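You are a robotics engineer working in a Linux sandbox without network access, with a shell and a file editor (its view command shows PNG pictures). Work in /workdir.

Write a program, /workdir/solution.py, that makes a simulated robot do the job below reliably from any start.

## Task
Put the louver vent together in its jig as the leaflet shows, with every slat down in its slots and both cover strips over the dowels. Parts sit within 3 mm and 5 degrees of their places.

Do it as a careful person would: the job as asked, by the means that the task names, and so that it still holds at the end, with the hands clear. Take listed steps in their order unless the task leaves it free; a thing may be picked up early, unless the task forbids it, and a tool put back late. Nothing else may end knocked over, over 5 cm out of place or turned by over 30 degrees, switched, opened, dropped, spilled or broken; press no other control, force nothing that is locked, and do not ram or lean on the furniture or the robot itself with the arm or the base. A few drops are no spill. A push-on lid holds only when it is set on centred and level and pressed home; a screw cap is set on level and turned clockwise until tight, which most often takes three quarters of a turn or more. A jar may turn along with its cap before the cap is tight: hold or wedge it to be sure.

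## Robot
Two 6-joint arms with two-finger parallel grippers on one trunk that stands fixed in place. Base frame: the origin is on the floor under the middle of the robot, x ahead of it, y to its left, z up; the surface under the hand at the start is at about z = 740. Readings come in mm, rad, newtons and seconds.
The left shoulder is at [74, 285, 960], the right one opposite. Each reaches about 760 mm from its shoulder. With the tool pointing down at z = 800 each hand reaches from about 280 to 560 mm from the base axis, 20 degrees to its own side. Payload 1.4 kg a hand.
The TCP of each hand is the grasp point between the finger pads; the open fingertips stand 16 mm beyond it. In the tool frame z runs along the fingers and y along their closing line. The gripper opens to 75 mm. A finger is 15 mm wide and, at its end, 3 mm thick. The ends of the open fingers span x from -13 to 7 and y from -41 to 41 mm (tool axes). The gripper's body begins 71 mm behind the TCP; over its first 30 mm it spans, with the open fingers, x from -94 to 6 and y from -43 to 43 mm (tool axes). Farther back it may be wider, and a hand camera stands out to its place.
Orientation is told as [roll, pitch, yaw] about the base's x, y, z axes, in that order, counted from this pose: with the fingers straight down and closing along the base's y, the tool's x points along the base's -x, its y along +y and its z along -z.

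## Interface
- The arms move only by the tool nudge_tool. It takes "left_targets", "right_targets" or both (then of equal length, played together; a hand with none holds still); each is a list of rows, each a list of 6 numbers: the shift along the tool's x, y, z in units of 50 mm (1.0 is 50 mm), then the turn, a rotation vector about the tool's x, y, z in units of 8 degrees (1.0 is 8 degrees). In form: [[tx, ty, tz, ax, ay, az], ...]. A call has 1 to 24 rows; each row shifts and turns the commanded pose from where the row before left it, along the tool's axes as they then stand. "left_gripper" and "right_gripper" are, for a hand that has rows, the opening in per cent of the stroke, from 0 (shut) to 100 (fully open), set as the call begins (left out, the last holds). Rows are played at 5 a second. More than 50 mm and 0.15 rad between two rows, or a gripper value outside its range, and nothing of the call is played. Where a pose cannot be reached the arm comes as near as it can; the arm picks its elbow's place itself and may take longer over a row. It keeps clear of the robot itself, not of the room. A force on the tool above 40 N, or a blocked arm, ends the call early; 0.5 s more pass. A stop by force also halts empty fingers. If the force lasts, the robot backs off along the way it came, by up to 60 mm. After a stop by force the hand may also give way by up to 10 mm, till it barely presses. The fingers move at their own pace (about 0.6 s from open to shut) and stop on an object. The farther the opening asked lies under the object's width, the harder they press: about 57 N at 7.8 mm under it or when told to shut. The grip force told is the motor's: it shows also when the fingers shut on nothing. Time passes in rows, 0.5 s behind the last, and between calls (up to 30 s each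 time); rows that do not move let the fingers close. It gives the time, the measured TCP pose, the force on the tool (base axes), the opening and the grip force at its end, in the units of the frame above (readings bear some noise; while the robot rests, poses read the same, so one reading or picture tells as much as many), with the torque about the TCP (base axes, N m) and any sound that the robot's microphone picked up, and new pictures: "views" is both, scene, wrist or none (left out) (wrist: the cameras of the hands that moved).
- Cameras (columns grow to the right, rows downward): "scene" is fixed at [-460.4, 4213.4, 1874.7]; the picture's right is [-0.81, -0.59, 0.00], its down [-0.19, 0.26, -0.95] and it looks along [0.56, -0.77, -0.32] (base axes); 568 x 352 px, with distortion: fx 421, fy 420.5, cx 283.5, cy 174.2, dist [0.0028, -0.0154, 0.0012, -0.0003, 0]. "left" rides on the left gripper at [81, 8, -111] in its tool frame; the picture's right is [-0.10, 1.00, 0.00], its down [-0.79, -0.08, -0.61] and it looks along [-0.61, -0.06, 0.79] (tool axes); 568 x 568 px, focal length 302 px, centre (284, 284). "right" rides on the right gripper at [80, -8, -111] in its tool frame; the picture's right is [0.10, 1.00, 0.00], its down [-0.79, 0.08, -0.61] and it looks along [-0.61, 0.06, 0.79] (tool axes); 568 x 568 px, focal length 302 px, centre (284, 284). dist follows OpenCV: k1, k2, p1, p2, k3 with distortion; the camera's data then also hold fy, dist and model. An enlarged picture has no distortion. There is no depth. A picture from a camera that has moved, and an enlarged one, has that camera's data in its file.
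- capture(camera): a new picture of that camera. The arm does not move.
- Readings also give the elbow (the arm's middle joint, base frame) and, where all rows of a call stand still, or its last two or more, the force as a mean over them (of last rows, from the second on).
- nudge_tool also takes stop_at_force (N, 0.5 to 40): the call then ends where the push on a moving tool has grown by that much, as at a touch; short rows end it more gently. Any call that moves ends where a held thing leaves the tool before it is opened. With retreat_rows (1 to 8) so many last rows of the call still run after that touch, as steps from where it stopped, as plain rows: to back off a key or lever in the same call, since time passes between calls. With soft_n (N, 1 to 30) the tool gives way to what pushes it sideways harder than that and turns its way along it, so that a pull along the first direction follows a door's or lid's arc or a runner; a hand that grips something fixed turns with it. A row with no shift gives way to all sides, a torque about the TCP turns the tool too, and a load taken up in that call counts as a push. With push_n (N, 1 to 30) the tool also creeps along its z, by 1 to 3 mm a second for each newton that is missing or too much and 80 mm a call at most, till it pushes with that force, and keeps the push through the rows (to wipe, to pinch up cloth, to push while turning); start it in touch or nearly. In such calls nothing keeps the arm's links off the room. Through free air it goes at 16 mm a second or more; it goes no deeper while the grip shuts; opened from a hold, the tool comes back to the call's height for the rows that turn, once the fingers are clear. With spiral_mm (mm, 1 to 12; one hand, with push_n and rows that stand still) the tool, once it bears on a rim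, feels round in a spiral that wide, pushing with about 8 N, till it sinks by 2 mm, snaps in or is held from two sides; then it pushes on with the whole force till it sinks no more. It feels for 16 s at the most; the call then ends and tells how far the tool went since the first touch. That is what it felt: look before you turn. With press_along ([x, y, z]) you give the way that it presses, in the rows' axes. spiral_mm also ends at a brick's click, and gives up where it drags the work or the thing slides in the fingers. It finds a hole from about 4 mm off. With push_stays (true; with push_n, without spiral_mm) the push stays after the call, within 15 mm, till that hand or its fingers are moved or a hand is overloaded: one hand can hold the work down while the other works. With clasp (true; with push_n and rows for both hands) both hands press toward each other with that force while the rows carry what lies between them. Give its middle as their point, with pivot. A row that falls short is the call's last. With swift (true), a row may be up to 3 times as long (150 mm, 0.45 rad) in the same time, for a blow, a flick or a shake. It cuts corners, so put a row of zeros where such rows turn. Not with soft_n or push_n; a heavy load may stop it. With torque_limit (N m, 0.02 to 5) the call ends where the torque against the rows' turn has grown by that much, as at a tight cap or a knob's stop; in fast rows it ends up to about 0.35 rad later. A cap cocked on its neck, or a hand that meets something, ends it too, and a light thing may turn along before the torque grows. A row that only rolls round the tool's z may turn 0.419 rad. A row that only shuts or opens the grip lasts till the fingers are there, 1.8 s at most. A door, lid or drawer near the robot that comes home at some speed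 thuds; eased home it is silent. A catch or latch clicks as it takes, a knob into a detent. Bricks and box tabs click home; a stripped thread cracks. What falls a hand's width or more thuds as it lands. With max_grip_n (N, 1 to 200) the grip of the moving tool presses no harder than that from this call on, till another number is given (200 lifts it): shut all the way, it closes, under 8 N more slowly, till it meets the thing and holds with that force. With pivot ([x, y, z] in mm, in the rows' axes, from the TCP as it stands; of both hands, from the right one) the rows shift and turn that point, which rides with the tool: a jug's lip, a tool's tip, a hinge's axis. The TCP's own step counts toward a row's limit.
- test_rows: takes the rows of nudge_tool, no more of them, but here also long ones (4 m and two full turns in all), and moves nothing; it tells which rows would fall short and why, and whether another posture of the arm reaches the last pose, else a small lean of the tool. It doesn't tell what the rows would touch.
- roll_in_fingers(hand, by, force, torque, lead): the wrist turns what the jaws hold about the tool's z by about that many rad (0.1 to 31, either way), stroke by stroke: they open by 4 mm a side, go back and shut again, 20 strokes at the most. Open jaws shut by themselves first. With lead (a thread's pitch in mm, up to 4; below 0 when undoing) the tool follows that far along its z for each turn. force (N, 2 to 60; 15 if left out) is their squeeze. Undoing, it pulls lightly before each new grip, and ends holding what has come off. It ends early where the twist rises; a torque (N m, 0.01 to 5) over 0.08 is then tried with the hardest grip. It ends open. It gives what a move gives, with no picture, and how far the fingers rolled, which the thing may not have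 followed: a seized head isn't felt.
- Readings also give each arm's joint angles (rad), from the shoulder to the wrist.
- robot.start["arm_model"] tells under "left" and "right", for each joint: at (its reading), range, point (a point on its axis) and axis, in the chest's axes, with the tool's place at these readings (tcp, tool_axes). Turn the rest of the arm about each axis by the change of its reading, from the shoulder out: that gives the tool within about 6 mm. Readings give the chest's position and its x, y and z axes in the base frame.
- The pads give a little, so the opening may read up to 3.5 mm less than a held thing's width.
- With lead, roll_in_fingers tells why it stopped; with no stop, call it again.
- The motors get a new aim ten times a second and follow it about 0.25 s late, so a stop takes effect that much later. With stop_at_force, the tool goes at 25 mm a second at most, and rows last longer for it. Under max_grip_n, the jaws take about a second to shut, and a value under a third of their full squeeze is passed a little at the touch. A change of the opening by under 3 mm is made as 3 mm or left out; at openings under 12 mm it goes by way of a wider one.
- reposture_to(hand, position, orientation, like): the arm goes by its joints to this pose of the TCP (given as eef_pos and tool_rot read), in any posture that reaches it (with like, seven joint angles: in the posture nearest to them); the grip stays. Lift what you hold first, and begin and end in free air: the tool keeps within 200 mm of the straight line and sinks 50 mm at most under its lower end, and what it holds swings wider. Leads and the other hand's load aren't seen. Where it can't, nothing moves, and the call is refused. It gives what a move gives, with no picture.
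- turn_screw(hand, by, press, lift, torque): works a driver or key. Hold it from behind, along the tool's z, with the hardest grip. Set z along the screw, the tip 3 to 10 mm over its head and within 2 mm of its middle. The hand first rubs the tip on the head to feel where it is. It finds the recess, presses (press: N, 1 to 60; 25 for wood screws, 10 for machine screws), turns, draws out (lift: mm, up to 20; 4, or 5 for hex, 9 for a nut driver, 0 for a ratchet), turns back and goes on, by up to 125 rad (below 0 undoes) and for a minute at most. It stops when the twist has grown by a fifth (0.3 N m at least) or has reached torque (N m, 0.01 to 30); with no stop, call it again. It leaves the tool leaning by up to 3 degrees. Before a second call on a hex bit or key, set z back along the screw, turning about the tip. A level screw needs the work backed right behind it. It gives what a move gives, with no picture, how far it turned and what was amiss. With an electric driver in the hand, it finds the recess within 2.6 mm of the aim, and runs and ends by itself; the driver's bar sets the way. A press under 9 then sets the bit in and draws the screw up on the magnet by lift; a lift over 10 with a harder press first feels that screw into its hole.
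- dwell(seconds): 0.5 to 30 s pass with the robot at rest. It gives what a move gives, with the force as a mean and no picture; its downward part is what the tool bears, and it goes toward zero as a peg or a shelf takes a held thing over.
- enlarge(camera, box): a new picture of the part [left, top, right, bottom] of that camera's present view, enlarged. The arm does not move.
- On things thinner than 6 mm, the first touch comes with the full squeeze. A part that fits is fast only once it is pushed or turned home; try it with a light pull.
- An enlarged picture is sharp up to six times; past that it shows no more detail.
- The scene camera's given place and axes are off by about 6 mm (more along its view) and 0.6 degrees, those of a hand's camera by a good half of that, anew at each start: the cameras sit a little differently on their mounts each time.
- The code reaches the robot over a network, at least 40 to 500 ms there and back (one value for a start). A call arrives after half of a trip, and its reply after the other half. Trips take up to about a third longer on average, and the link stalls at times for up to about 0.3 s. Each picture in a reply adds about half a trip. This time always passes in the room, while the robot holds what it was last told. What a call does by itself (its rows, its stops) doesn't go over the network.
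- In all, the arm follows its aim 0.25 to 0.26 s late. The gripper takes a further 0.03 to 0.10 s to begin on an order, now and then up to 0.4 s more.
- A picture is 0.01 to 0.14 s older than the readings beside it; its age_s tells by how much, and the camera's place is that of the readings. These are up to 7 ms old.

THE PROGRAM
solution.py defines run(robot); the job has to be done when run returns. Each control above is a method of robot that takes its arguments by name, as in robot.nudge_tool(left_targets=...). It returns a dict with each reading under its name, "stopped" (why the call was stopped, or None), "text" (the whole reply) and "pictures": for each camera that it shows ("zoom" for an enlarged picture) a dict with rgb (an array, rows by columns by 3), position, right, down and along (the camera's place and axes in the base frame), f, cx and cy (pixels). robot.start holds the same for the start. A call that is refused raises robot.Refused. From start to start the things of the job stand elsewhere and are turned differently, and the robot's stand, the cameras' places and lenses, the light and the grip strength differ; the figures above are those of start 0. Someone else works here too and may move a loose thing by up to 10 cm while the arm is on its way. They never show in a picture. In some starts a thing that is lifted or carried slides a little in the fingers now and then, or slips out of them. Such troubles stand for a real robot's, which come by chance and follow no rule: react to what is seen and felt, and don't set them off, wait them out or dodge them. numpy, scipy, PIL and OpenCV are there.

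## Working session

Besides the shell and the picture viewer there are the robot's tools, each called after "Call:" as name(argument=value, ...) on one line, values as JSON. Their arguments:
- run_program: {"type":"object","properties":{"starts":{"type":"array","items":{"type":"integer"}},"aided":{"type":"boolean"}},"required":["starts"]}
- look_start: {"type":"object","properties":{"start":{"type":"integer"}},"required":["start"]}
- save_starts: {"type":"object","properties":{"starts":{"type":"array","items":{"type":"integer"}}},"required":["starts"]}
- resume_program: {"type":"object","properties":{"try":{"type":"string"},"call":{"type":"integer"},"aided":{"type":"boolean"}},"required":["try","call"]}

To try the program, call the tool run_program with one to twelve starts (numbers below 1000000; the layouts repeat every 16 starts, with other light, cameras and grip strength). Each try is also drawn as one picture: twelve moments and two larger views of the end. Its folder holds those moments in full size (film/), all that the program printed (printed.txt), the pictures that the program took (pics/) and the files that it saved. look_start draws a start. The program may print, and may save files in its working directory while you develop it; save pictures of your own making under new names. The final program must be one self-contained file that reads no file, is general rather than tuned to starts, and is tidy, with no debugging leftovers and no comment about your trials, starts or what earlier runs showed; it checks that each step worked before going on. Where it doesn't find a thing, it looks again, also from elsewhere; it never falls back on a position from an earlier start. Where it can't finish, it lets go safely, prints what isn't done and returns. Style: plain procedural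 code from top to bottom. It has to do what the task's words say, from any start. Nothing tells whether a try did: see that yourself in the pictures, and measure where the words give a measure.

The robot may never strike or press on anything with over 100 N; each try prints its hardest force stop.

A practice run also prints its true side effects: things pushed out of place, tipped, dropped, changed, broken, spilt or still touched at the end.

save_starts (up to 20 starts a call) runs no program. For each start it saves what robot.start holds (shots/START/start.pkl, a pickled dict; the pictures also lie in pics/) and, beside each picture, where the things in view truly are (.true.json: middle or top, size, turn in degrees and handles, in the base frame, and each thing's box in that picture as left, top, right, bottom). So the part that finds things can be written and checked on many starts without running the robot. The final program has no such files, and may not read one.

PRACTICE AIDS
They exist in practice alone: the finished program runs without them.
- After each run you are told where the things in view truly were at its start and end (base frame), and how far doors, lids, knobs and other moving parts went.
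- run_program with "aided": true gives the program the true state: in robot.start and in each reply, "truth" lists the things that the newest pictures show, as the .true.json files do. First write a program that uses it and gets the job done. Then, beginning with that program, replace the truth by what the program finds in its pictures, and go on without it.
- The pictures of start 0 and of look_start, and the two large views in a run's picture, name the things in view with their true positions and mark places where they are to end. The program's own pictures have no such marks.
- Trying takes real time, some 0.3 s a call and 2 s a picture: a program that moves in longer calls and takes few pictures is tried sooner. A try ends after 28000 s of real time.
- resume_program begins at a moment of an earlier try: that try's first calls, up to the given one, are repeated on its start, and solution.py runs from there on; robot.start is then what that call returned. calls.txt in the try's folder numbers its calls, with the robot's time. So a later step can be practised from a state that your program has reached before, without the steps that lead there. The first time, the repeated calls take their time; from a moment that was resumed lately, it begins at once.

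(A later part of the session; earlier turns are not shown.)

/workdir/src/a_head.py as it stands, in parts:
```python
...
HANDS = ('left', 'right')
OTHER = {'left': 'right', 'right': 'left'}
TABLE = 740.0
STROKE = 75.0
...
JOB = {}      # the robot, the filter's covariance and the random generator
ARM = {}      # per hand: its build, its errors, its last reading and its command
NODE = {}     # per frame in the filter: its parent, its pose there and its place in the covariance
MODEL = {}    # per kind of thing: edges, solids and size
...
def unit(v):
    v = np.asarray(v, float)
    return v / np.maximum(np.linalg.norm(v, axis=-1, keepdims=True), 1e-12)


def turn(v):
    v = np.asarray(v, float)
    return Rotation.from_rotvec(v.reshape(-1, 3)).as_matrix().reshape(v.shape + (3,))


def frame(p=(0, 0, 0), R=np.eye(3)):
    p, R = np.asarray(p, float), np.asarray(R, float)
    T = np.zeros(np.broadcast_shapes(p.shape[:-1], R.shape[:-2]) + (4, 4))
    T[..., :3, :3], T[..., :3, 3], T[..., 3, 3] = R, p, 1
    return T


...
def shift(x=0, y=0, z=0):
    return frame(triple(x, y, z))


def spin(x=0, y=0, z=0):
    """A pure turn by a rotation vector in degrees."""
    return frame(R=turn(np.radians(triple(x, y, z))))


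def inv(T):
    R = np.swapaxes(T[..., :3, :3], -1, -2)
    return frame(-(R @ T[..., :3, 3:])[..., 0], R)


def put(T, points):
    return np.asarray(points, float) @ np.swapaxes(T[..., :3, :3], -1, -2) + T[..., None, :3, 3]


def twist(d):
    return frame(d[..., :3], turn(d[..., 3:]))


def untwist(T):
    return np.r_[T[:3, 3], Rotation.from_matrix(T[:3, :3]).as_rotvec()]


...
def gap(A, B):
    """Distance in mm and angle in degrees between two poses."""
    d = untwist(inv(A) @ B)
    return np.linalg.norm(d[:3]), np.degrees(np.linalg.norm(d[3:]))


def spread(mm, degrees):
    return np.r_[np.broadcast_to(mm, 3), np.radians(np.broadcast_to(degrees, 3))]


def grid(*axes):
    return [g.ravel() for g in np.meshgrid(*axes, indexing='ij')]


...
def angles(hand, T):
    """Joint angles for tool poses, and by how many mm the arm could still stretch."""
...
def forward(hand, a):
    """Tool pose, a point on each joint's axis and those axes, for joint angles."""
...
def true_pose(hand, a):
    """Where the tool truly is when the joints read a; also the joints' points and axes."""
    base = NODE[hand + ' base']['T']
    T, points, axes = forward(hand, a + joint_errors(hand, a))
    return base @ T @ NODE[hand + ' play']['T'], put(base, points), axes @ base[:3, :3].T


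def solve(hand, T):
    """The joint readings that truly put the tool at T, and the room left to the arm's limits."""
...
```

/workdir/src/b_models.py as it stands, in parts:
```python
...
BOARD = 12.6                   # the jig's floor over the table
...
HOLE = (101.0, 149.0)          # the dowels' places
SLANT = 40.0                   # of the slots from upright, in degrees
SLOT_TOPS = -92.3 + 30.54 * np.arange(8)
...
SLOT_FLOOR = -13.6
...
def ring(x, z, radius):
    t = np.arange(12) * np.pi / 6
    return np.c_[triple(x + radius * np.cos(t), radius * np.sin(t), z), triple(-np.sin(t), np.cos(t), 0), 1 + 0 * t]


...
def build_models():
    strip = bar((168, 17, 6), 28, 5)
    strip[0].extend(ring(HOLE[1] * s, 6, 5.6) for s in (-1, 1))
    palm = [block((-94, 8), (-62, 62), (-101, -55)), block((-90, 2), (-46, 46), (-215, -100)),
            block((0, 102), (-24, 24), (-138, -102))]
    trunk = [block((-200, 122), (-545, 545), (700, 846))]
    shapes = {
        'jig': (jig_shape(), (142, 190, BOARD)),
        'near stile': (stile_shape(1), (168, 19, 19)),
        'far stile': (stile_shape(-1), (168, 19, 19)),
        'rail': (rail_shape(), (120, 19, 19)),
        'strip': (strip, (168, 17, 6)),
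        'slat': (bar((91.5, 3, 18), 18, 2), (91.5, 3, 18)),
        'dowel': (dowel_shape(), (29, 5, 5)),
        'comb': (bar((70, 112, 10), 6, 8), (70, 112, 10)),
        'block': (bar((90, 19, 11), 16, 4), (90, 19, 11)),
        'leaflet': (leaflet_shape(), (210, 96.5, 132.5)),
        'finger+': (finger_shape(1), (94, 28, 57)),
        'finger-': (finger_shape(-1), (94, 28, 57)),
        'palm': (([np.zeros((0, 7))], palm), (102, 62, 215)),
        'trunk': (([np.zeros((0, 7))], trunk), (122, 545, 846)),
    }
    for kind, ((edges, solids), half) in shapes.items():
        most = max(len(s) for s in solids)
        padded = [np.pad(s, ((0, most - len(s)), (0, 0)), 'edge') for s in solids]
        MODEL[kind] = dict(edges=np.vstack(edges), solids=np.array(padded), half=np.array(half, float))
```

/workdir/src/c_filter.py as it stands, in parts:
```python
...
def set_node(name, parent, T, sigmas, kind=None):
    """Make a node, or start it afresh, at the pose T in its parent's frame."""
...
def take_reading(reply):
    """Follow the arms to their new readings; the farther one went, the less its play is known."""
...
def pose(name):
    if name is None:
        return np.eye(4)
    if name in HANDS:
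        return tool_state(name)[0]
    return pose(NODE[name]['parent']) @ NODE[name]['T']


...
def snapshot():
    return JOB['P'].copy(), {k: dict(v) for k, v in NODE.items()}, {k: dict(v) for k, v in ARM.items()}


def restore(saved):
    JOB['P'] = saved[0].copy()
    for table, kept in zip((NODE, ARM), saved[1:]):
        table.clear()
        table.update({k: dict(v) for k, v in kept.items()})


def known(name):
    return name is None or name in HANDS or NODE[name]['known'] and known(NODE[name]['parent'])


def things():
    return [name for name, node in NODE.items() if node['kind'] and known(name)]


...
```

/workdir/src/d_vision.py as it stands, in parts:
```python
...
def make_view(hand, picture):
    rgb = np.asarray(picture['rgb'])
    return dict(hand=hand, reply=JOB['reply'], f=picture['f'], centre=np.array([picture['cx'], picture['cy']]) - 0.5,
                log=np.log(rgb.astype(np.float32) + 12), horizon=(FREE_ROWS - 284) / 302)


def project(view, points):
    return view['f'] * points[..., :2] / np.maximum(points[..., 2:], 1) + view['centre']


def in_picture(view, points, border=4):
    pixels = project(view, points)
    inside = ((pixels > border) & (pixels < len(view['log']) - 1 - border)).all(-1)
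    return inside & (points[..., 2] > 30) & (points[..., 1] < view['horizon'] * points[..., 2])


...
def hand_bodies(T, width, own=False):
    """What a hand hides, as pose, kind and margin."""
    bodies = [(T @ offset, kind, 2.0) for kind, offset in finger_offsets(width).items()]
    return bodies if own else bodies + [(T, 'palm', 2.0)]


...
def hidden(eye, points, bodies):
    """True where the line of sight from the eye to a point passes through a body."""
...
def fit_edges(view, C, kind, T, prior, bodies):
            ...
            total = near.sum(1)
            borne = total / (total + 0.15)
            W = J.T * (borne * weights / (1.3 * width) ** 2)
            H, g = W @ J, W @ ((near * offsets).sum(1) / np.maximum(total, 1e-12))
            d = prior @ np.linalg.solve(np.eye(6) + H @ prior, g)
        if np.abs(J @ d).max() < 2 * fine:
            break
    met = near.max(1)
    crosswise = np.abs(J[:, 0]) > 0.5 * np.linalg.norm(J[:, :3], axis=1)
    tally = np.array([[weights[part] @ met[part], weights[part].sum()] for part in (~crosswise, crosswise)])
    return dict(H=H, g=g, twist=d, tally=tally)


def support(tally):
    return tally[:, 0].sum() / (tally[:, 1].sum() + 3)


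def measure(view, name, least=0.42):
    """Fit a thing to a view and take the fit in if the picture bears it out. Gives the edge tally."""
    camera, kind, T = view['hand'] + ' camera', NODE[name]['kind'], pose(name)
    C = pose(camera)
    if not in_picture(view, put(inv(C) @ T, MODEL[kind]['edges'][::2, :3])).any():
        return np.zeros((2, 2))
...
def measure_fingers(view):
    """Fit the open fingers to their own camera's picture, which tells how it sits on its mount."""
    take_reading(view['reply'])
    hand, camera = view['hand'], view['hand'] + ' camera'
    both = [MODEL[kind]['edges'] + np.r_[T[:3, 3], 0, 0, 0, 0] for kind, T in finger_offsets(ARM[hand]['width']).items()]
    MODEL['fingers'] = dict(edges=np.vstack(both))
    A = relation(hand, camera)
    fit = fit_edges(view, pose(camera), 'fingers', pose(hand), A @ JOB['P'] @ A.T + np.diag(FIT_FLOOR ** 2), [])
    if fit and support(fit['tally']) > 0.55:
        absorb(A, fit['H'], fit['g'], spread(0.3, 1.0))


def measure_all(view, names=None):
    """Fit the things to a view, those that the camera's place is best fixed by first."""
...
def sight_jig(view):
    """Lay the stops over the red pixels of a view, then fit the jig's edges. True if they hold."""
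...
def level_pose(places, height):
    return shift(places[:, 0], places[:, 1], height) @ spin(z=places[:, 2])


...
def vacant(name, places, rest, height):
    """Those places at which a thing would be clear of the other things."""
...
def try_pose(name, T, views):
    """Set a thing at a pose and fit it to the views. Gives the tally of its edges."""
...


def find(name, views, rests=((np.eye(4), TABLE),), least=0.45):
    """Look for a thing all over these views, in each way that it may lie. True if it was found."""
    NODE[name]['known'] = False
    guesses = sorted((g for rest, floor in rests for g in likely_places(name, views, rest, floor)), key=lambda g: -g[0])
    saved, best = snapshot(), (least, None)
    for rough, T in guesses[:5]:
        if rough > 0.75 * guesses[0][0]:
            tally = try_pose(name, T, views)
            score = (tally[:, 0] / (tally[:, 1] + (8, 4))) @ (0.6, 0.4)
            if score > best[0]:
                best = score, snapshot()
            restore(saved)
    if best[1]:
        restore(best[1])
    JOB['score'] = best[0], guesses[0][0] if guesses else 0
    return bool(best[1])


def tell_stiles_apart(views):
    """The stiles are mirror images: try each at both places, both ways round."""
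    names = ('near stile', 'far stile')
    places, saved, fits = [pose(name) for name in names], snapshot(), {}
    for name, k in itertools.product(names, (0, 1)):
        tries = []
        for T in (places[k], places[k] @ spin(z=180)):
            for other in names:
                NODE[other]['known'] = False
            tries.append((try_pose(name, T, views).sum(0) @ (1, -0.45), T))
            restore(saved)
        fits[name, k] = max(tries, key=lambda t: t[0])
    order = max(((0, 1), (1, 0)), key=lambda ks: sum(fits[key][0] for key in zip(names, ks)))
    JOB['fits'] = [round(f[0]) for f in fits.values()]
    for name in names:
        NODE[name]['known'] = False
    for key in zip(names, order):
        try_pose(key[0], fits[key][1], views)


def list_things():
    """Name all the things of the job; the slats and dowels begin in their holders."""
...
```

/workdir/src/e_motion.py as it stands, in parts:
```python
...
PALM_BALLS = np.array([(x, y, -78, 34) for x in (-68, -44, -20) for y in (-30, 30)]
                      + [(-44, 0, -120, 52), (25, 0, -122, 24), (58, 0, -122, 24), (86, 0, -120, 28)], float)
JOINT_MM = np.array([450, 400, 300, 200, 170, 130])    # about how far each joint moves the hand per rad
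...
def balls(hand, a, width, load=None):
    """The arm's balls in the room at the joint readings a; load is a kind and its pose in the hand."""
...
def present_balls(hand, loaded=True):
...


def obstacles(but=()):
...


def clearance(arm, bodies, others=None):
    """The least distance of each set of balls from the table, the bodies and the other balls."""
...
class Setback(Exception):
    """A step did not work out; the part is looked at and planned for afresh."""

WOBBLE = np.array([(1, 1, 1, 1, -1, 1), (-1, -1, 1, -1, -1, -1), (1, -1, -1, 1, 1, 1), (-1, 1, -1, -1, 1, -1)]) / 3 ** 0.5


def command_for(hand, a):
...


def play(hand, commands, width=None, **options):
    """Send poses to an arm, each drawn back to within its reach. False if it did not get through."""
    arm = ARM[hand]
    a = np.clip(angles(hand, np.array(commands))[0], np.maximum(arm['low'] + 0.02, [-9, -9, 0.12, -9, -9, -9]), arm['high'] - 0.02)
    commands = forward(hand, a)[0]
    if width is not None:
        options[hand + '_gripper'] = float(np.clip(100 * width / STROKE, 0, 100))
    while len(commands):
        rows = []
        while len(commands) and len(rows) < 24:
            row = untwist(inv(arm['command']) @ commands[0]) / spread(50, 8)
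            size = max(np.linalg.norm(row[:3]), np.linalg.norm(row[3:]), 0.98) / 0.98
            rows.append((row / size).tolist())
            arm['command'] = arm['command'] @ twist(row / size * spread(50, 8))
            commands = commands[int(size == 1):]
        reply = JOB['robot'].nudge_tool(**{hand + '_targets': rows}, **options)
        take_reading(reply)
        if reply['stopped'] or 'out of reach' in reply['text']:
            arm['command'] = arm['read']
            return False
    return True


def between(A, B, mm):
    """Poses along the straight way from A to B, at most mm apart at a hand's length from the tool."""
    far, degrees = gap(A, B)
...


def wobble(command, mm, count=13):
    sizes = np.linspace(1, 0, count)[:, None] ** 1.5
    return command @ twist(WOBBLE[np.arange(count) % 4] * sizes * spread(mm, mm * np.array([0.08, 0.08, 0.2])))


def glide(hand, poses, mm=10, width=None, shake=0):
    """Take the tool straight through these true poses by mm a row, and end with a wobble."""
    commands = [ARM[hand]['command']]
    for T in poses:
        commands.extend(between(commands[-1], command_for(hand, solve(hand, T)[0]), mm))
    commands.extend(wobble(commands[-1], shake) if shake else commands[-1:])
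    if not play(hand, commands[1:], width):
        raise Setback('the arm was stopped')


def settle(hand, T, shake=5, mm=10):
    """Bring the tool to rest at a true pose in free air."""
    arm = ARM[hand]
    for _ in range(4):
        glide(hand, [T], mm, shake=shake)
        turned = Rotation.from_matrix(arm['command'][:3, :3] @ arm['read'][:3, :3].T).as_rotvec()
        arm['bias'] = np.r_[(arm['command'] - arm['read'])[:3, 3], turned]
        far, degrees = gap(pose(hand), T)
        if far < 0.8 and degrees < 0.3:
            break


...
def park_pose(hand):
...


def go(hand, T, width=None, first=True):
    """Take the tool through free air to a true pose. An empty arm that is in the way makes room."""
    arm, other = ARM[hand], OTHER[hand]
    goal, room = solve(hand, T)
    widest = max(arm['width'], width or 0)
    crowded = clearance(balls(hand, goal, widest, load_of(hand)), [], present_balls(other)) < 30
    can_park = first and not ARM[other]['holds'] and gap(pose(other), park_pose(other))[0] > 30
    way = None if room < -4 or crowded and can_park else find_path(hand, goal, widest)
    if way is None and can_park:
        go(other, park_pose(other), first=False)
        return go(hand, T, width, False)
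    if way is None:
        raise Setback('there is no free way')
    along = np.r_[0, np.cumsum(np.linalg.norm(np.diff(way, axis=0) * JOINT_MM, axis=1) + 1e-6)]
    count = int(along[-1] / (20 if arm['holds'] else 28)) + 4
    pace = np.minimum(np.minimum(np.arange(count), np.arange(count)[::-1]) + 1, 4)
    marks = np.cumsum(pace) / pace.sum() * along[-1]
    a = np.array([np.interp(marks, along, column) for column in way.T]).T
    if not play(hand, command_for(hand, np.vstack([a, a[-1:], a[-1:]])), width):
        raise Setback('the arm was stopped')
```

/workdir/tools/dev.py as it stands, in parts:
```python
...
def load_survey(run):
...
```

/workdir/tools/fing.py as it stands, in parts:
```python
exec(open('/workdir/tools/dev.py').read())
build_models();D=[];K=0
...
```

```bash
cd /workdir; python3 - <<'E'
s=open('src/b_models.py').read()
s=s.replace("strip[0].extend(ring(HOLE[1] * s, 6, 5.6) for s in (-1, 1))","strip[0].extend(ring(HOLE[1] * s, z, 5.6) for s in (-1, 1) for z in (-6, 6))")
open('src/b_models.py','w').write(s)
s=open('src/d_vision.py').read()
s=s.replace('''    crosswise = np.abs(J[:, 0]) > 0.5 * np.linalg.norm(J[:, :3], axis=1)
    tally = np.array([[weights[part] @ met[part], weights[part].sum()] for part in (~crosswise, crosswise)])
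''','''    ends = (np.abs(J[:, 0]) > 0.5 * np.linalg.norm(J[:, :3], axis=1)) & (np.abs(edges[:, 0]) > 0.75 * MODEL[kind]['half'][0])
    tally = np.array([[weights[part] @ met[part], weights[part].sum()] for part in (~ends, ends)])
''')
s=s.replace("MODEL['fingers'] = dict(edges=np.vstack(both))","MODEL['fingers'] = dict(MODEL['finger+'], edges=np.vstack(both))")
s=s.replace('''def support(tally):
    return tally[:, 0].sum() / (tally[:, 1].sum() + 3)
''','''def support(tally):
    """A tally holds the edge samples that were met and those in sight: of the body, and of the ends."""
    return tally[:, 0].sum() / (tally[:, 1].sum() + 3)


def credit(tally):
    """Like support, but the ends count for much: a bar that slid along itself misses only there."""
    return (tally[:, 0] / (tally[:, 1] + (8, 3))) @ (0.6, 0.4)
''')
s=s.replace('''            tally = try_pose(name, T, views)
            score = (tally[:, 0] / (tally[:, 1] + (8, 4))) @ (0.6, 0.4)
''','''            score = credit(try_pose(name, T, views))
''')
s=s.replace('''        restore(best[1])
    JOB['score'] = best[0], guesses[0][0] if guesses else 0
''','''        restore(best[1])
''')
s=s.replace("    JOB['fits'] = [round(f[0]) for f in fits.values()]\n","")
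open('src/d_vision.py','w').write(s)
s=open('src/e_motion.py').read()
s=s.replace('''    arm = ARM[hand]
    a = np.clip(angles(hand, np.array(commands))[0], np.maximum(arm['low'] + 0.02, [-9, -9, 0.12, -9, -9, -9]), arm['high'] - 0.02)
    commands = forward(hand, a)[0]
''','''    arm = ARM[hand]
    commands = forward(hand, within_range(hand, angles(hand, np.array(commands))[0], 0.02))[0]
''')
s=s.replace('''def play(hand''','''def within_range(hand, a, spare):
    low = ARM[hand]['low'].copy()
    low[2] = 0.1 + spare
    return np.clip(a, low + spare, ARM[hand]['high'] - spare)


def within_reach(hand, T):
    return true_pose(hand, within_range(hand, solve(hand, T)[0], 0.08))[0]


def play(hand''')
a=s.index('def glide');b=s.index('def settle')
s=s[:a]+'''def glide(hand, poses, mm=10, shake=0, jiggle=0):
    """Take the tool straight through true poses by mm a row, jiggling on the way and wobbling at the end."""
    commands = [ARM[hand]['command']]
    for T in poses:
        commands.extend(between(commands[-1], command_for(hand, solve(hand, T)[0]), mm))
    steps = np.array(commands[1:]) @ twist(WOBBLE[np.arange(len(commands) - 1) % 4] * WOBBLE_SIZE * jiggle)
    if not play(hand, [*steps, *wobble(commands[-1], shake, 13 if shake else 1)]):
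        raise Setback('the arm was stopped')


'''+s[b:]
s=s.replace('''def wobble(command, mm, count=13):
    sizes = np.linspace(1, 0, count)[:, None] ** 1.5
    return command @ twist(WOBBLE[np.arange(count) % 4] * sizes * spread(mm, mm * np.array([0.08, 0.08, 0.2])))
''','''def wobble(command, mm, count):
    sizes = mm * np.linspace(1, 0, count)[:, None] ** 1.5
    return command @ twist(WOBBLE[np.arange(count) % 4] * WOBBLE_SIZE * sizes)
''')
s=s.replace(''' / 3 ** 0.5
''',''' / 3 ** 0.5
WOBBLE_SIZE = spread(1, (0.08, 0.08, 0.2))
''')
s=s.replace("def settle(hand, T, shake=5, mm=10):","def settle(hand, T, shake=6, mm=10):")
s=s.replace('''    goal, room = solve(hand, T)
    widest''','''    goal = solve(hand, within_reach(hand, T))[0]
    widest''')
s=s.replace("way = None if room < -4 or crowded and can_park else","way = None if crowded and can_park else")
open('src/e_motion.py','w').write(s)
E
cat > src/f_views.py <<'E'


# ---------------------------------------------------------------- looking

SURVEY = {    # tool positions and their roll, pitch and yaw in degrees; together they show the whole bench
    'left': [(310, 100, 960, 0, 0, 0), (450, 130, 935, 0, -5, -10), (420, 170, 940, 0, 10, 55),
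             (440, 330, 950, 0, 5, -65), (450, 380, 940, 0, 5, 60), (390, 470, 940, 0, 0, 20), (310, 420, 965, 0, 5, 0)],
    'right': [(310, -30, 950, 0, -3, 20), (430, -150, 935, 0, 5, 85), (440, -380, 940, 0, 10, 75),
              (480, -260, 935, 0, -5, 0), (415, -300, 940, 0, 10, -55), (285, -270, 960, 0, 10, 0)]}


def take_view(hand):
    take_reading(JOB['robot'].dwell(seconds=0.5))
    return make_view(hand, JOB['robot'].capture(camera=hand)['pictures'][hand])


def close_view(view, points):
    """The same view enlarged round these points, where that gains much."""
    seen = put(inv(pose(view['hand'] + ' camera')), points)
    pixels, size = project(view, seen[in_picture(view, seen)]), len(view['log'])
    side = max(np.ptp(pixels, axis=0).max() + 50, size / 4) if len(pixels) else size
    if side > 0.6 * size:
        return []
    corner = np.clip((pixels.min(0) + pixels.max(0) - side) / 2, 0, size - side).astype(int)
    reply = JOB['robot'].enlarge(camera=view['hand'], box=[*corner.tolist(), *(corner + int(side)).tolist()])
    return [make_view(view['hand'], reply['pictures']['zoom'])]


def marks(name, T=None):
    """Some points on the edges of a thing, in the room."""
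    edges = MODEL[NODE[name]['kind']]['edges']
    return put(pose(name) if T is None else T, edges[::len(edges) // 40 + 1, :3])


def choose_view(hand, targets, shun=()):
    """The free tool pose from which the camera sees these sets of points best, away from some places."""
    rng, count, mount = JOB['rng'], 12000, NODE[hand + ' camera']['T']
    everything = np.vstack(targets)
    middle = (everything.min(0) + everything.max(0)) / 2
    C = (frame(middle) @ spin(z=rng.uniform(-180, 180, count)) @ spin(x=rng.uniform(115, 180, count))
         @ spin(z=rng.normal(0, 25, count)) @ shift(z=-rng.uniform(170, 520, count))
         @ spin(rng.uniform(-30, 0, count), rng.normal(0, 12, count)))
    a, room = solve(hand, C @ inv(mount))
    a = np.vstack([ARM[hand]['angles'], a[room > 2]])
    T = true_pose(hand, a)[0]
    C, lens = T @ mount, dict(f=302, centre=284, log=range(568), horizon=0.25)
    seen = [put(inv(C), points) for points in targets]
    inside = [in_picture(lens, points, 25) for points in seen]
    score = np.mean([2 * np.log(shown.mean(1) + 0.05) - np.log(np.maximum(np.linalg.norm(points, axis=2).mean(1), 220))
                     for points, shown in zip(seen, inside)], 0)
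    score -= np.linalg.norm((a - a[0]) * JOINT_MM, axis=1) / 5000
    for eye in shun:
        score -= np.exp(-np.linalg.norm(C[:, :3, 3] - eye, axis=1) / 120)
    order = np.argsort(-score)[:400]
    arms = balls(hand, a[order], ARM[hand]['width'])
    order = order[(clearance(arms, obstacles()) > 28) & (clearance(arms, [], present_balls(OTHER[hand])) > 50)][:60]
    if not len(order):
        raise Setback('there is no free view')
    bodies = [(pose(n), NODE[n]['kind'], -1) for n in things() if np.linalg.norm(pose(n)[:3, 3] - middle) < 450]
    bodies += hand_bodies(pose(OTHER[hand]), ARM[OTHER[hand]]['width'])
    cuts = np.cumsum([len(points) for points in targets])[:-1]
    for k in order:
        clear = np.split(~hidden(C[k, :3, 3], everything, bodies + hand_bodies(T[k], 0, True)), cuts)
        score[k] += np.mean([1.5 * np.log((free & shown[k]).mean() + 0.05) for free, shown in zip(clear, inside)])
    return T[order[np.argmax(score[order])]]


def view_of(hand, targets, shun=()):
    go(hand, choose_view(hand, targets, shun), 0)
    return take_view(hand)


def neighbours(name, view):
    """Fit what lies round a thing, which fixes the camera's place. Gives those that are not borne out."""
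    names = [n for n in things() if n not in (name, 'leaflet', 'comb', 'block')]
    tallies = measure_all(view, names)
    return [n for n, tally in tallies.items() if tally[:, 1].sum() > 40 and support(tally) < 0.25]


def survey_views(hand):
    go(OTHER[hand], park_pose(OTHER[hand]))
    views = []
    for x, y, z, *turns in SURVEY[hand]:
        go(hand, frame((x, y, z), Rotation.from_euler('xyz', turns, degrees=True).as_matrix()) @ spin(y=180), 0)
        views.append(take_view(hand))
    return views


def survey():
    """Look over the whole bench with both hands and find the things."""
    views = {hand: survey_views(hand) for hand in HANDS}
    for hand in HANDS:
        if not any(sight_jig(view) for view in views[hand]):
            raise Setback('the jig was not found')
    views = views['left'] + views['right']
    for view in views:
        measure_all(view)
    list_things()
    for name in ('comb', 'near stile', 'far stile', 'strip 1', 'strip 2', 'rail 1', 'rail 2', 'block', 'leaflet'):
        find(name, views, least=0.3)
        if name == 'far stile' and known('near stile') and known(name):
            tell_stiles_apart(views)
    take_reading(JOB['robot'].dwell(seconds=0.5))
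E
cat > src/g_grasps.py <<'E'


# ---------------------------------------------------------------- grasps and seats
# A grasp is the tool's pose in the part's frame. A seat's frame lies where the part's middle is to
# end, x along the part, y outward and z against the way in.

# Per kind: how deep the fingertips go, the off-centre distance that costs one point, the hover height.
HANDLING = {'near stile': (22, 50, 32), 'far stile': (22, 50, 32), 'rail': (22, 50, 42), 'strip': (20, 65, 36),
            'slat': (12, 45, 62), 'dowel': (14, 30, 55)}
EXTRA_LEG = 7.0


def symmetries(kind):
    if kind == 'dowel':
        roll, flip = grid(np.arange(0, 360, 15), (0, 180))
        return spin(x=roll) @ spin(z=flip)
    count = {'rail': 2, 'strip': 4, 'slat': 4}.get(kind, 1)
    return spin([0, 0, 180, 0], [0, 0, 0, 180], [0, 180, 0, 0])[:count]


def grasps(kind):
    """The grasps that differ by more than a symmetry, with their widths and costs."""
    depth, lever, _ = HANDLING[kind]
    x, y, z = MODEL[kind]['half']
    if kind == 'dowel':
        pitch = np.r_[np.arange(-60, 61, 15), np.tile([-105, -90, -75, 75, 90, 105], 2)]
        offset = np.r_[np.full(9, x - depth / 2), np.repeat([x - 11, 0], 6)]
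        pad = np.where(np.abs(pitch) > 70, 12, 16 - depth / 2)
        G = shift(offset) @ spin(y=pitch - 90) @ shift(1, 0, -pad)
        return G, np.full(len(G), 2 * y), np.minimum((pitch / 30) ** 2, 5)
    rolls = (0, 90) if len(symmetries(kind)) == 4 else (0, 90, 180, 270)
    flips = (0, 180) if len(symmetries(kind)) == 1 else (0,)
    roll, flip, offset, pitch = grid(rolls, flips, np.linspace(12 - x, x - 12, 15), (-45, -35, -24, -12, 0, 12, 24, 35))
    across, high = np.where(roll % 180, z, y), np.where(roll % 180, y, z)
    tips = high - np.minimum(depth, 2 * high - np.minimum(high / 2.4, 2.5)) + 7.7 * np.abs(np.sin(np.radians(pitch)))
    G = spin(x=roll) @ shift(offset, 0, tips) @ spin(z=flip) @ spin(y=180 + pitch) @ shift(0.7, 0, -16)
    return G, 2 * across, (offset / lever) ** 2 + (pitch / 35) ** 2 + 2.0 * (roll != 0)


def slat_seat(k):
    middle = SLOT_FLOOR + 18 * np.cos(np.radians(SLANT)) + 3 * np.sin(np.radians(SLANT))
    F = shift(0, -SLOT_TOPS[k], BOARD + 38) @ spin(x=SLANT) @ shift(0, -0.4, (middle - 19) / np.cos(np.radians(SLANT)))
    return dict(frame=F, fit=np.eye(4), kind='slat', title=f'slat {k + 1} from the left')


def list_seats():
    """The seats in the jig's frame, in the leaflet's order."""
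    def seat(title, kind, x, y, z, yaw=0, fit=np.eye(4)):
        return dict(frame=shift(x, y, BOARD + z) @ spin(z=yaw), fit=fit, kind=kind, title=title)

    x, y = HOLE
    seats = [seat('far stile', 'far stile', x, 0, 19, -90), seat('near stile', 'near stile', -x, 0, 19, 90, spin(z=180)),
             seat('left rail', 'rail', 0, y, 19), seat('right rail', 'rail', 0, -y, 19, 180)]
    seats += [seat(f'{depth} {side} dowel', 'dowel', x * sx, y * sy, 29, 0, spin(y=-90))
              for side, sy in (('left', 1), ('right', -1)) for depth, sx in (('far', 1), ('near', -1))]
    seats += [slat_seat(k) for k in range(8)]
    return seats + [seat('far strip', 'strip', x, 0, 44, -90), seat('near strip', 'strip', -x, 0, 44, 90)]


def leans(kind):
    """How a part may stand off its seat when it is let go, and what that costs."""
    if kind == 'slat':
        return shift(z=np.array([1.5, 10, 18, 26])), np.array([0, 1, 2, 3])
    roll = np.array([0] if kind == 'dowel' else [0, -3, 3, -6, 6, -9, 9])
    _, y, z = MODEL[kind]['half']
    return shift(z=y * np.abs(np.sin(np.radians(roll))) - z) @ spin(x=roll) @ shift(z=z), np.abs(roll) / 2.5


def back_off(T, mm, aloft):
    """A tool pose drawn back: straight up from a part that lies, along the fingers from one aloft."""
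    return T @ shift(z=-mm) if aloft else shift(z=mm) @ T


def reach_cost(hand, *tools):
    room = np.min([solve(hand, T)[1] for T in tools], 0)
    return np.where(room > 0, 2 * np.exp(-np.maximum(room, 0) / 8), np.inf)


def best_holds(hand, tools, away, costs, widths, spares, bodies, others=None):
    """For each grasp (first axis) its cheapest variant that the arm reaches with free open fingers."""
    costs = costs + reach_cost(hand, tools, away)
    best = np.full(len(tools), np.inf)
    variant, opening = np.zeros(len(tools), int), np.zeros(len(tools))
    ranked = np.argsort(costs, axis=1)
    for v, (spare, extra) in itertools.product(ranked.T[:14], spares):
        cost = costs[np.arange(len(tools)), v] + extra
        for width in np.unique(widths):
            g = np.flatnonzero((cost < np.minimum(best, best.min() + 12)) & (widths == width))
            if len(g):
                wide = min(width + spare, STROKE)
                a = solve(hand, np.array([tools[g, v[g]], away[g, v[g]]]))[0]
                free = clearance(balls(hand, a, wide), bodies, others).min(0)
                total = np.where(free > 0.2, cost[g] + np.maximum(3.5 - free, 0), np.inf)
                g, total = g[total < best[g]], total[total < best[g]]
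                best[g], variant[g], opening[g] = total, v[g], wide
    return best, variant, opening


def ways_to_take(hand, name, G, widths):
    """Per grasp: the cost, the tool's pose in the part's frame before the fingers shut, and the opening."""
    kind, T, aloft = NODE[name]['kind'], pose(name), NODE[name]['parent'] in HANDS
    askew = np.array([(0, 0)] if aloft or kind in ('slat', 'dowel') else
                     [(0, 0), (-7, 0), (7, 0), (0, -15), (0, 15), (0, -30), (0, 30)])
    s, m = grid(np.arange(len(symmetries(kind))), np.arange(len(askew)))
    local = symmetries(kind)[s] @ G[:, None]
    if len(askew) > 1:
        pads = frame(put(local, [(-3, 0, 8)])[..., 0, :], turn(np.radians(np.outer(np.rint(T[2, 1:3]) @ (90, 0), (-1, 0, 0)))))
        local = pads @ spin(askew[m, 0], 0, askew[m, 1]) @ inv(pads) @ local
    costs = np.abs(askew[m]) @ (1 / 5, 1 / 9) + np.zeros(local.shape[:2])
    bodies = obstacles() + [(T, kind)] * aloft
    others = present_balls(OTHER[hand], False) if aloft else None
    spares = ((20, 0), (37, 0.3), (13, 0.8), (7, 2.5))
    cost, v, opening = best_holds(hand, T @ local, back_off(T @ local, 35, aloft), costs, widths, spares, bodies, others)
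    return cost, local[np.arange(len(G)), v], opening


def ways_to_seat(hand, name, seat, G, widths):
    """Per grasp: the cost, the part's pose in the seat's frame as it is let go, and the opening."""
    kind, F = NODE[name]['kind'], pose('jig') @ seat['frame']
    M, extra = leans(kind)
    m, s = grid(np.arange(len(M)), np.arange(len(symmetries(kind))))
    parts = M[m] @ seat['fit'] @ symmetries(kind)[s]
    tools = F @ parts @ G[:, None]
    away = F @ shift(z=HANDLING[kind][2] - 12) @ (seat['fit'] @ symmetries(kind)[s] if kind == 'slat' else parts) @ G[:, None]
    costs = extra[m] + np.zeros(tools.shape[:2])
    cost, v, opening = best_holds(hand, tools, away, costs, widths, ((16, 0), (9, 0.4)), obstacles([name]))
    return cost, parts[v], opening


def self_clear(kind, G, widths):
    """True where the hand's body and camera keep clear of the part that it holds."""
    body = np.concatenate([put(G, PALM_BALLS[:, :3]), np.tile(PALM_BALLS[:, 3:], (len(G), 1, 1))], -1)
    return clearance(body + (0, 0, 2000, 0), [(shift(z=2000), kind)]) > 3


def find_stopover(name, G, widths, firsts, seconds):
    """A place on the table or in the air where one hand leaves the part for the next grasp.

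    firsts and seconds hold, per hand, the cost of each grasp before and after it."""
    rng, kind, count, found = JOB['rng'], NODE[name]['kind'], 30000, []
    S, bodies = symmetries(kind), obstacles([name])
    for giver, taker, aloft in itertools.product(firsts, HANDS, (True, False)):
        before, after = firsts[giver], seconds[taker]
        if np.isinf(before.min() + after.min()) or (giver == taker if aloft else kind in ('slat', 'dowel')):
            continue
        i, j = (rng.choice(len(G), count, p=unit(np.exp((c.min() - c) / 6)) ** 2) for c in (before, after))
        if aloft:
            T = frame(rng.uniform((240, -160, 850), (470, 160, 930), (count, 3)), Rotation.random(count, random_state=rng).as_matrix())
        else:
            T = shift(rng.uniform(220, 680, count), rng.uniform(-560, 560, count), TABLE + MODEL[kind]['half'][2])
            T = T @ spin(z=rng.uniform(0, 360, count))
        give, take = T @ G[i], T @ S[rng.integers(len(S), size=count)] @ G[j]
        costs = before[i] + after[j] + reach_cost(giver, give, back_off(give, 45, aloft))
        k = np.flatnonzero(costs < np.inf)
        costs = costs[k] + reach_cost(taker, take[k], back_off(take[k], 45, aloft)) + 2 * aloft
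        costs += np.linalg.norm(T[k, :3, 3] - pose(name)[:3, 3], axis=1) / 250
        if aloft:
            palms = [put(tool[k], np.vstack([PALM_BALLS[6::3, :3], (0, 0, 8), (-30, 0, -30)])) for tool in (give, take)]
            apart = np.linalg.norm(palms[0][:, :, None] - palms[1][:, None], axis=-1) - np.add.outer(*[[52, 28, 9, 25]] * 2)
            costs[apart.min((1, 2)) < 15] = np.inf
        else:
            costs[~np.isin(T[k, 0, 3], vacant(name, np.c_[T[k, :2, 3], np.degrees(np.arctan2(T[k, 1, 0], T[k, 0, 0]))],
                                              np.eye(4), T[0, 2, 3])[:, 0])] = np.inf
        for cost, n in zip(np.sort(costs)[:150], k[np.argsort(costs)]):
            if cost > min([f['cost'] for f in found] + [99]):
                break
            a, b = solve(giver, give[n])[0], solve(taker, take[n])[0]
            giving, taking = balls(giver, a, widths[i[n]] + 16), balls(taker, b, widths[j[n]] + 24)
            raised = balls(giver, solve(giver, shift(z=20) @ give[n])[0], widths[i[n]], (kind, inv(G[i[n]])))
            if aloft:
                free = min(clearance(np.vstack([giving, taking, raised - (0, 0, 20, 0)]), bodies) - 30, clearance(taking, [], giving) - 14)
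            else:
                free = min(clearance(np.vstack([giving, taking]), bodies) - 2, clearance(raised - (0, 0, 20, 0) * (raised[:, 3:] == 0) + (0, 0, 1e3, 0), [(shift(z=1e3) @ B, b) for B, b in bodies]) - 15)
            if free > 0:
                found.append(dict(cost=cost + EXTRA_LEG, hand=giver, grasp=i[n], stopover=T[n], aloft=aloft))
                found[-1]['cost'] = cost
                break
    return [dict(f, cost=f['cost'] + EXTRA_LEG) for f in found]


def plan_leg(name, seat):
    """The next leg of a part's way to its seat: which hand takes it how, and where it goes."""
    kind, holder = NODE[name]['kind'], NODE[name]['parent']
    G, widths, costs = grasps(kind)
    costs = np.where(self_clear(kind, G, widths), costs, np.inf)
    if holder in HANDS:
        G, widths = np.vstack([G, [inv(NODE[name]['T'])]]), np.r_[widths, ARM[holder]['width'] + 1]
        costs = np.r_[costs, np.inf]
    takes, firsts, puts, legs = {}, {}, {}, []
    for hand in HANDS:
        if hand == holder:
            firsts[hand] = np.r_[np.full(len(G) - 1, np.inf), 2]
        else:
            takes[hand] = ways_to_take(hand, name, G, widths)
            firsts[hand] = takes[hand][0] + costs
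        puts[hand] = ways_to_seat(hand, name, seat, G, widths)
        g = np.argmin(firsts[hand] + puts[hand][0])
        legs.append(dict(cost=firsts[hand][g] + puts[hand][0][g], hand=hand, grasp=g))
    if min(leg['cost'] for leg in legs) > EXTRA_LEG + 2:
        legs += find_stopover(name, G, widths, firsts, {hand: puts[hand][0] + costs for hand in HANDS})
    leg = min(legs, key=lambda leg: leg['cost'])
    if np.isinf(leg['cost']):
        raise Setback('no way to take it was found')
    hand, g = leg['hand'], leg['grasp']
    leg.update(name=name, grasp=G[g], width=widths[g])
    if hand != holder:
        leg.update(approach=takes[hand][1][g], opening=takes[hand][2][g])
    return leg
E
cat > /tmp/t.py <<'E'
exec(open('/workdir/tools/dev.py').read())
def survey_log(run):
    L,V=load_survey(run);take_reading(L[0])
    for h in HANDS: measure_fingers(make_view(h,L[0]['pictures'][h]))
    sight_jig(V[0]);sight_jig(V[7])
    for v in V: measure_all(v)
    list_things()
    for n in ('comb','near stile','far stile','strip 1','strip 2','rail 1','rail 2','block','leaflet'):
        if not find(n,V,least=.3): print('missing',n)
        if n=='far stile': tell_stiles_apart(V)
    take_reading(L[-1])
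for s in range(8,16):
    survey_log(f'008_start{s}');pickle.dump((snapshot(),JOB['reply']),open(f'/tmp/state{s}.pkl','wb'))
E
time python3 /tmp/t.py
cat > tools/plans.py <<'E'
exec(open('/workdir/tools/dev.py').read())
build_models()
def tell(leg):
    G=leg['grasp'];k=NODE[leg['name']]['kind'];z=G[:3,2]
    p=np.degrees(np.arctan2(-G[0,0] ,-G[0,2])) if k=='dowel' else np.degrees(np.arcsin(G[0,2]))
    o=f"{leg['hand'][0].upper()}{leg['cost']:.0f}"
    if k!='dowel': o+=f"({put(G,[(0,0,16)])[0,0]:.0f},{p:.0f})"
    return o+('' if 'stopover' not in leg else 'air' if leg['aloft'] else 'tab')
for s in map(int,sys.argv[1:]):
    st,JOB['reply']=pickle.load(open(f'/tmp/state{s}.pkl','rb'));restore(st);JOB['rng']=np.random.default_rng(1);done=[];out=[];t=time.time()
    for seat in list_seats():
        legs=[]
        for n in [n for n in things() if NODE[n]['kind']==seat['kind'] and n not in done][:2]:
            try: legs.append(plan_leg(n,seat))
            except Setback: pass
        if not legs: out.append('NONE');n=[n for n in things() if NODE[n]['kind']==seat['kind'] and n not in done][0]
        else: leg=min(legs,key=lambda l:l['cost']);n=leg['name'];out.append(tell(leg))
        done.append(n);set_node(n,'jig',seat['frame']@seat['fit'],np.zeros(6))
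    print(s,pose('jig')[:2,3].round(),' '.join(out),round(time.time()-t))
E
python3 tools/plans.py 8 10 13
```

```text
8 [356.  77.] L0(-1,0) L1(-1,24) R4(-31,45) R0(-1,0) R4 R1 R0 R0 R0(-1,0) R0(-1,0) R0(-1,0) R0(-1,0) R0(-1,0) R0(-12,0) R0(-1,12) R6(-1,0) L1(-1,12) L1(-1,12) 13
10 [508. 130.] L4(-23,35) L0(-1,12) R13(-0,45)tab NONE L6 R4 R3 R0 L1(-23,24) R1(-12,24) R0(-1,24) R0(-12,12) R0(-1,12) R0(-1,12) R0(-1,12) R6(-1,12) L6(-23,35) L1(-23,12) 10
13 [503. 126.] L4(-23,35) L0(-1,12) R11(-16,0)tab NONE R12air R5 R3 R0 R1(-12,24) R1(-1,24) R0(-12,12) R0(-1,12) R0(-1,12) R0(-1,12) R1(-1,12) R6(-1,12) L6(-23,24) L1(-23,24) 11
real	1m21.284s
user	1m18.361s
sys	0m2.859s
```

```bash
cd /workdir; python3 - <<'E'
s=open('src/g_grasps.py').read()
a=s.index('def best_holds');b=s.index('def self_clear')
s=s[:a]+'''def best_holds(hand, tools, away, costs, widths, spares, bodies, others=None):
    """For each grasp (first axis) its cheapest variant that the arm reaches with free open fingers."""
    best, variant, opening = np.full(len(tools), np.inf), np.zeros(len(tools), int), np.zeros(len(tools))
    g, v = np.nonzero(costs < np.inf)
    costs = costs[g, v] + reach_cost(hand, tools[g, v], away[g, v])
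    queue = np.argsort(costs)
    for _ in range(12):
        queue = queue[costs[queue] < np.minimum(best[g[queue]], best.min() + 10)]
        batch, queue = queue[:150], queue[150:]
        for width, (spare, extra) in itertools.product(np.unique(widths[g[batch]]), spares):
            k = batch[(widths[g[batch]] == width) & (costs[batch] + extra < best[g[batch]])]
            wide = min(width + spare, STROKE)
            a = solve(hand, np.array([tools[g[k], v[k]], away[g[k], v[k]]]))[0]
            for n, free in zip(k, clearance(balls(hand, a, wide), bodies, others).min(0)):
                total = costs[n] + extra + max(3.5 - free, 0)
                if free > 0.2 and total < best[g[n]]:
                    best[g[n]], variant[g[n]], opening[g[n]] = total, v[n], wide
    return best, variant, opening


def ways_to_take(hand, name, G, widths, costs):
    """Per grasp: the cost, the tool's pose in the part's frame before the fingers shut, and the opening.

    A far bar may be taken askew: it comes square to the pads as they shut."""
    kind, T, aloft = NODE[name]['kind'], pose(name), NODE[name]['parent'] in HANDS
    square = aloft or kind in ('slat', 'dowel')
    rolls, yaws = ([0], [0]) if square else ([0, -8, 8, -16, 16, -23, 23, -30, 30], [0, -14, 14, -28, 28])
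    s, roll, yaw = grid(np.arange(len(symmetries(kind))), rolls, yaws)
    tools = T @ symmetries(kind)[s] @ G[:, None]
    costs = np.where(aloft | (tools[..., 2, 2] < -0.3), costs[:, None] + np.abs(roll) / 5.5 + np.abs(yaw) / 8, np.inf)
    pads = frame(put(tools, [(-3, 0, 8)])[..., 0, :]) @ spin(z=np.degrees(np.arctan2(T[1, 0], T[0, 0])))
    tools = pads @ shift(z=np.abs(roll) / 7) @ spin(z=yaw) @ spin(x=roll) @ inv(pads) @ tools
    bodies = obstacles() + [(T, kind)] * aloft
    others = present_balls(OTHER[hand], False) if aloft else None
    spares = ((20, 0), (28, 0.2), (37, 0.4), (13, 0.8), (7, 2.5))
    cost, v, opening = best_holds(hand, tools, back_off(tools, 35, aloft), costs, widths, spares, bodies, others)
    return cost, inv(T) @ tools[np.arange(len(G)), v], opening


def ways_to_seat(hand, name, seat, G, widths, costs):
    """Per grasp: the cost, the part's pose in the seat's frame as it is let go, and the opening."""
    kind, F = NODE[name]['kind'], pose('jig') @ seat['frame']
    M, extra = leans(kind)
    m, s = grid(np.arange(len(M)), np.arange(len(symmetries(kind))))
    parts = M[m] @ seat['fit'] @ symmetries(kind)[s]
    tools = F @ parts @ G[:, None]
    away = F @ shift(z=HANDLING[kind][2] - 12 - M[m, 2, 3]) @ parts @ G[:, None]
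    costs = np.where(tools[..., 2, 2] < -0.2, costs[:, None] + extra[m], np.inf)
    cost, v, opening = best_holds(hand, tools, away, costs, widths, ((16, 0), (9, 0.4)), obstacles([name]))
    return cost, parts[v], opening


'''+s[b:]
a=s.index('def find_stopover')
s=s[:a]+'''def find_stopover(name, G, widths, giver, before, taker, after, aloft):
    """A leg to a place on the table or in the air from which a second grasp gets the part to its seat."""
    rng, kind, count = JOB['rng'], NODE[name]['kind'], 30000
    S, bodies = symmetries(kind), obstacles([name])
    i, j = (rng.choice(len(G), count, p=unit(np.exp((c.min() - c) / 6)) ** 2) for c in (before, after))
    if aloft:
        T = frame(rng.uniform((240, -160, 850), (470, 160, 930), (count, 3)), Rotation.random(count, rng).as_matrix())
    else:
        height = TABLE + MODEL[kind]['half'][2]
        places = vacant(name, rng.uniform((220, -450, 0), (680, 450, 360), (count, 3)), np.eye(4), height)
        T, i, j = level_pose(places, height), i[:len(places)], j[:len(places)]
    give, take = T @ G[i], T @ S[rng.integers(len(S), size=len(T))] @ G[j]
    costs = before[i] + after[j] + reach_cost(giver, give, back_off(give, 45, aloft))
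    k = np.flatnonzero(costs < np.inf)
    costs = costs[k] + reach_cost(taker, take[k], back_off(take[k], 45, aloft))
    costs += EXTRA_LEG + aloft + np.linalg.norm(T[k, :3, 3] - pose(name)[:3, 3], axis=1) / 250
    if aloft:
        rough = np.vstack([PALM_BALLS[6::3], (0, 0, 8, 9), (-30, 0, -30, 25)])
        apart = np.linalg.norm(put(give[k], rough[:, :3])[:, :, None] - put(take[k], rough[:, :3])[:, None], axis=-1)
        costs[(apart - rough[:, 3] - rough[:, 3:]).min((1, 2)) < 15] = np.inf
    for cost, n in zip(np.sort(costs[costs < np.inf])[:200], k[np.argsort(costs)]):
        giving = balls(giver, solve(giver, give[n])[0], widths[i[n]] + 16)
        taking = balls(taker, solve(taker, take[n])[0], widths[j[n]] + 20)
        loaded = balls(giver, solve(giver, shift(z=16 * (not aloft)) @ give[n])[0], widths[i[n]], (kind, inv(G[i[n]])))
        if (clearance(loaded, bodies) > (30 if aloft else 15)
                and clearance(np.vstack([giving, taking]), bodies) > (30 if aloft else 2)
                and (not aloft or clearance(taking, [], giving) > 10)):
            return [dict(cost=cost, hand=giver, grasp=i[n], stopover=T[n], aloft=aloft)]
    return []


def plan_leg(name, seat):
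    """The next leg of a part's way to its seat: which hand takes it how, and where it goes."""
    kind, holder = NODE[name]['kind'], NODE[name]['parent']
    G, widths, costs = grasps(kind)
    costs = np.where(self_clear(kind, G, widths), costs, np.inf)
    if holder in HANDS:
        G, widths, costs = np.vstack([G, [inv(NODE[name]['T'])]]), np.r_[widths, ARM[holder]['width']], np.r_[costs, np.inf]
    takes, puts, legs = {}, {}, []
    for hand in HANDS:
        own = np.where(np.arange(len(G)) == len(G) - 1, 3, np.inf) if hand == holder else costs
        takes[hand] = (own,) if hand == holder else ways_to_take(hand, name, G, widths, costs)
        puts[hand] = ways_to_seat(hand, name, seat, G, widths, np.where(takes[hand][0] < np.inf, takes[hand][0], np.inf))
        legs.append(dict(cost=puts[hand][0].min(), hand=hand, grasp=puts[hand][0].argmin()))
    if min(leg['cost'] for leg in legs) > EXTRA_LEG + 2:
        after = {hand: ways_to_seat(hand, name, seat, G, widths, costs)[0] for hand in HANDS}
        for giver, taker, aloft in itertools.product(HANDS, HANDS, (True, False)):
            least = takes[giver][0].min() + after[taker].min() + EXTRA_LEG
            if least < min(leg['cost'] for leg in legs) and (giver != taker if aloft else kind not in ('slat', 'dowel')):
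                legs += find_stopover(name, G, widths, giver, takes[giver][0], taker, after[taker], aloft)
    leg = min(legs, key=lambda leg: leg['cost'])
    if np.isinf(leg['cost']):
        raise Setback('no way to take it was found')
    hand, g = leg['hand'], leg['grasp']
    leg.update(name=name, grasp=G[g], width=widths[g], part=puts[hand][1][g])
    if hand != holder:
        leg.update(approach=takes[hand][1][g], opening=takes[hand][2][g])
    return leg
'''
s=s.replace("ways_to_seat(hand, name, seat, G, widths, np.where(takes[hand][0] < np.inf, takes[hand][0], np.inf))","ways_to_seat(hand, name, seat, G, widths, takes[hand][0])")
open('src/g_grasps.py','w').write(s)
s=open('tools/plans.py').read()
s=s.replace("    return o+(","""    if 'approach' in leg and k not in('dowel','slat'):
        e=min(gap(leg['approach'],S@G)[1] for S in symmetries(k))
        if e>1:o+=f'~{e:.0f}'
    if 'stopover' not in leg and k not in('dowel',):
        e=leg['part'][2,3]
        if e>1.6 or (k!='slat' and e>.1):o+=f'^{e:.0f}'
    return o+(""")
s=s.replace("for s in map(int","for s in map(int").replace("def tell","def tell")
open('tools/plans.py','w').write(s)
E
python3 tools/plans.py 8 9 10 11 > /tmp/a.txt & python3 tools/plans.py 12 13 14 15 >/tmp/b.txt; wait; cat /tmp/a.txt /tmp/b.txt
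```

```text
8 [356.  77.] L0(-1,0) L1(-1,24) R4(-16,45)^1 R2(-16,45) R4 R1 R0 R0 R0(-1,0) R0(-1,0) R0(-1,0) R0(-1,0) R0(-1,0) R0(-12,0) R0(-1,12) R6(-1,0)^26 L1(-1,12) L1(-1,12) 5
9 [405.  28.] NONE R24(-45,35)~41tab R5(-1,35)^3 R4(-1,0)~23 R3 R1 R0 R0 R0(-1,0) R0(-1,0) R0(-1,0) R0(-1,0) R0(-1,0) R0(-12,0) R0(-1,12) R6(-1,12)^26 NONE NONE 9
10 [508. 130.] L4(-23,35)^2 L0(-1,12) R12(15,-12)~8tab R11(-47,45)~33 L6 R4 R3 R0 L1(-23,24) R1(-12,24) R0(-1,24) R0(-12,12) R0(-1,12) R0(-1,12) R0(-1,12) R6(-1,12)^26 L6(-23,24)^3 L2(-45,24) 4
11 [411.  81.] NONE NONE NONE R4(-1,0)~23 R5 R4 R0 R0 R0(-1,0) R0(-1,0) R0(-1,0) R0(-1,0) R0(-1,0) R0(-12,0) R0(-1,12) R6(-1,12)^26 NONE NONE 9
12 [351. 120.] L0(-1,0) L0(-1,0) R13(-1,-12)tab R0(-1,0) R5 R3 R0 R0 R0(-1,0) R0(-1,0) R0(-1,0) R0(-1,0) R0(-1,0) R0(-12,0) R0(-12,0) R6(-1,0)^26 L1(-23,12) L1(-1,12) 6
13 [503. 126.] L4(-1,35)^2 L0(-1,12) R11(30,0)~8tab R6(-16,12)~30 R11air R5 R3 R0 R1(-12,24) R1(-1,24) R0(-12,12) R0(-1,12) R0(-1,12) R0(-1,12) R1(-1,12) R6(-1,12)^26 L6(-23,24)^3 L1(-23,24) 5
14 [354.  70.] L0(-1,0) L0(-1,0) R3(-16,45)^1 R0(-1,0) R3 R1 R0 R0 R0(-1,0) R0(-1,0) R0(-1,0) R0(-1,0) R0(-1,0) R0(-12,0) R0(-12,0) R6(-1,-12)^26 L1(-23,12) L1(22,12) 5
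15 [352. 120.] L0(-1,0) L0(-1,0) L8(-47,35)~23 R4(-1,-12)~23 R5 R3 R0 R0 R0(-1,0) R0(-1,0) R0(-1,0) R0(-1,0) R0(-1,0) R0(-12,0) R0(-12,0) R6(-12,0)^26 L1(-23,12) L1(-23,12) 5
```

```bash
cd /workdir; cat > /tmp/t.py <<'E'
exec(open('/workdir/tools/dev.py').read())
build_models()
for s in (9,11):
    st,JOB['reply']=pickle.load(open(f'/tmp/state{s}.pkl','rb'));restore(st)
    for n in things():
        if n[:4] not in('slat','dowe'): T=pose(n);print(n,T[:3,3].round(),np.degrees(np.arctan2(T[1,0],T[0,0])).round(),end='; ')
    print(np.degrees(ARM['left']['errors'][:6]),untwist(NODE['left base']['T']))
    L,V=load_survey(f'008_start{s}');take_reading(L[0])
    for h in HANDS:
        M=NODE[h+' camera']['T'];measure_fingers(make_view(h,L[0]['pictures'][h]));print(untwist(inv(M)@NODE[h+' camera']['T']))
    print(sight_jig(V[0]),sight_jig(V[7]))
E
python3 /tmp/t.py
```

```text
jig [405.  28. 740.] 1.0; leaflet [108.  74. 872.] 91.0; comb [ 349. -267.  750.] -89.0; block [ 425. -426.  751.] 14.0; near stile [427. 263. 759.] 1.0; far stile [398. 332. 759.] 1.0; rail 1 [ 656. -310.  759.] 92.0; rail 2 [ 423. -510.  759.] 2.0; strip 1 [451. 450. 746.] 177.0; strip 2 [503. 536. 746.] 3.0; [ 0.59  1.13 -0.46  3.67  0.24  3.42] [23.52 -5.6   0.88 -0.01 -0.02  0.  ]
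[ 2.44 -0.13  1.83  0.    0.    0.  ]
[ 1.27 -1.01  0.34  0.    0.   -0.  ]
True True
jig [411.  81. 740.] 2.0; leaflet [115.  69. 873.] 92.0; comb [ 371. -216.  750.] 90.0; block [ 438. -412.  751.] -5.0; near stile [411. 312. 759.] 3.0; far stile [446. 390. 759.] 6.0; rail 1 [ 526. -240.  759.] 91.0; rail 2 [ 644. -177.  759.] 91.0; strip 1 [417. 460. 746.] 3.0; strip 2 [524. 591. 746.] 154.0; [ 1.    1.11 -0.4   2.29 -0.15  2.59] [24.35 -0.49  0.92 -0.   -0.02  0.01]
[ 0.27  0.15 -2.93 -0.    0.    0.  ]
[ 2.53  0.7  -0.08 -0.    0.   -0.  ]
True True
```

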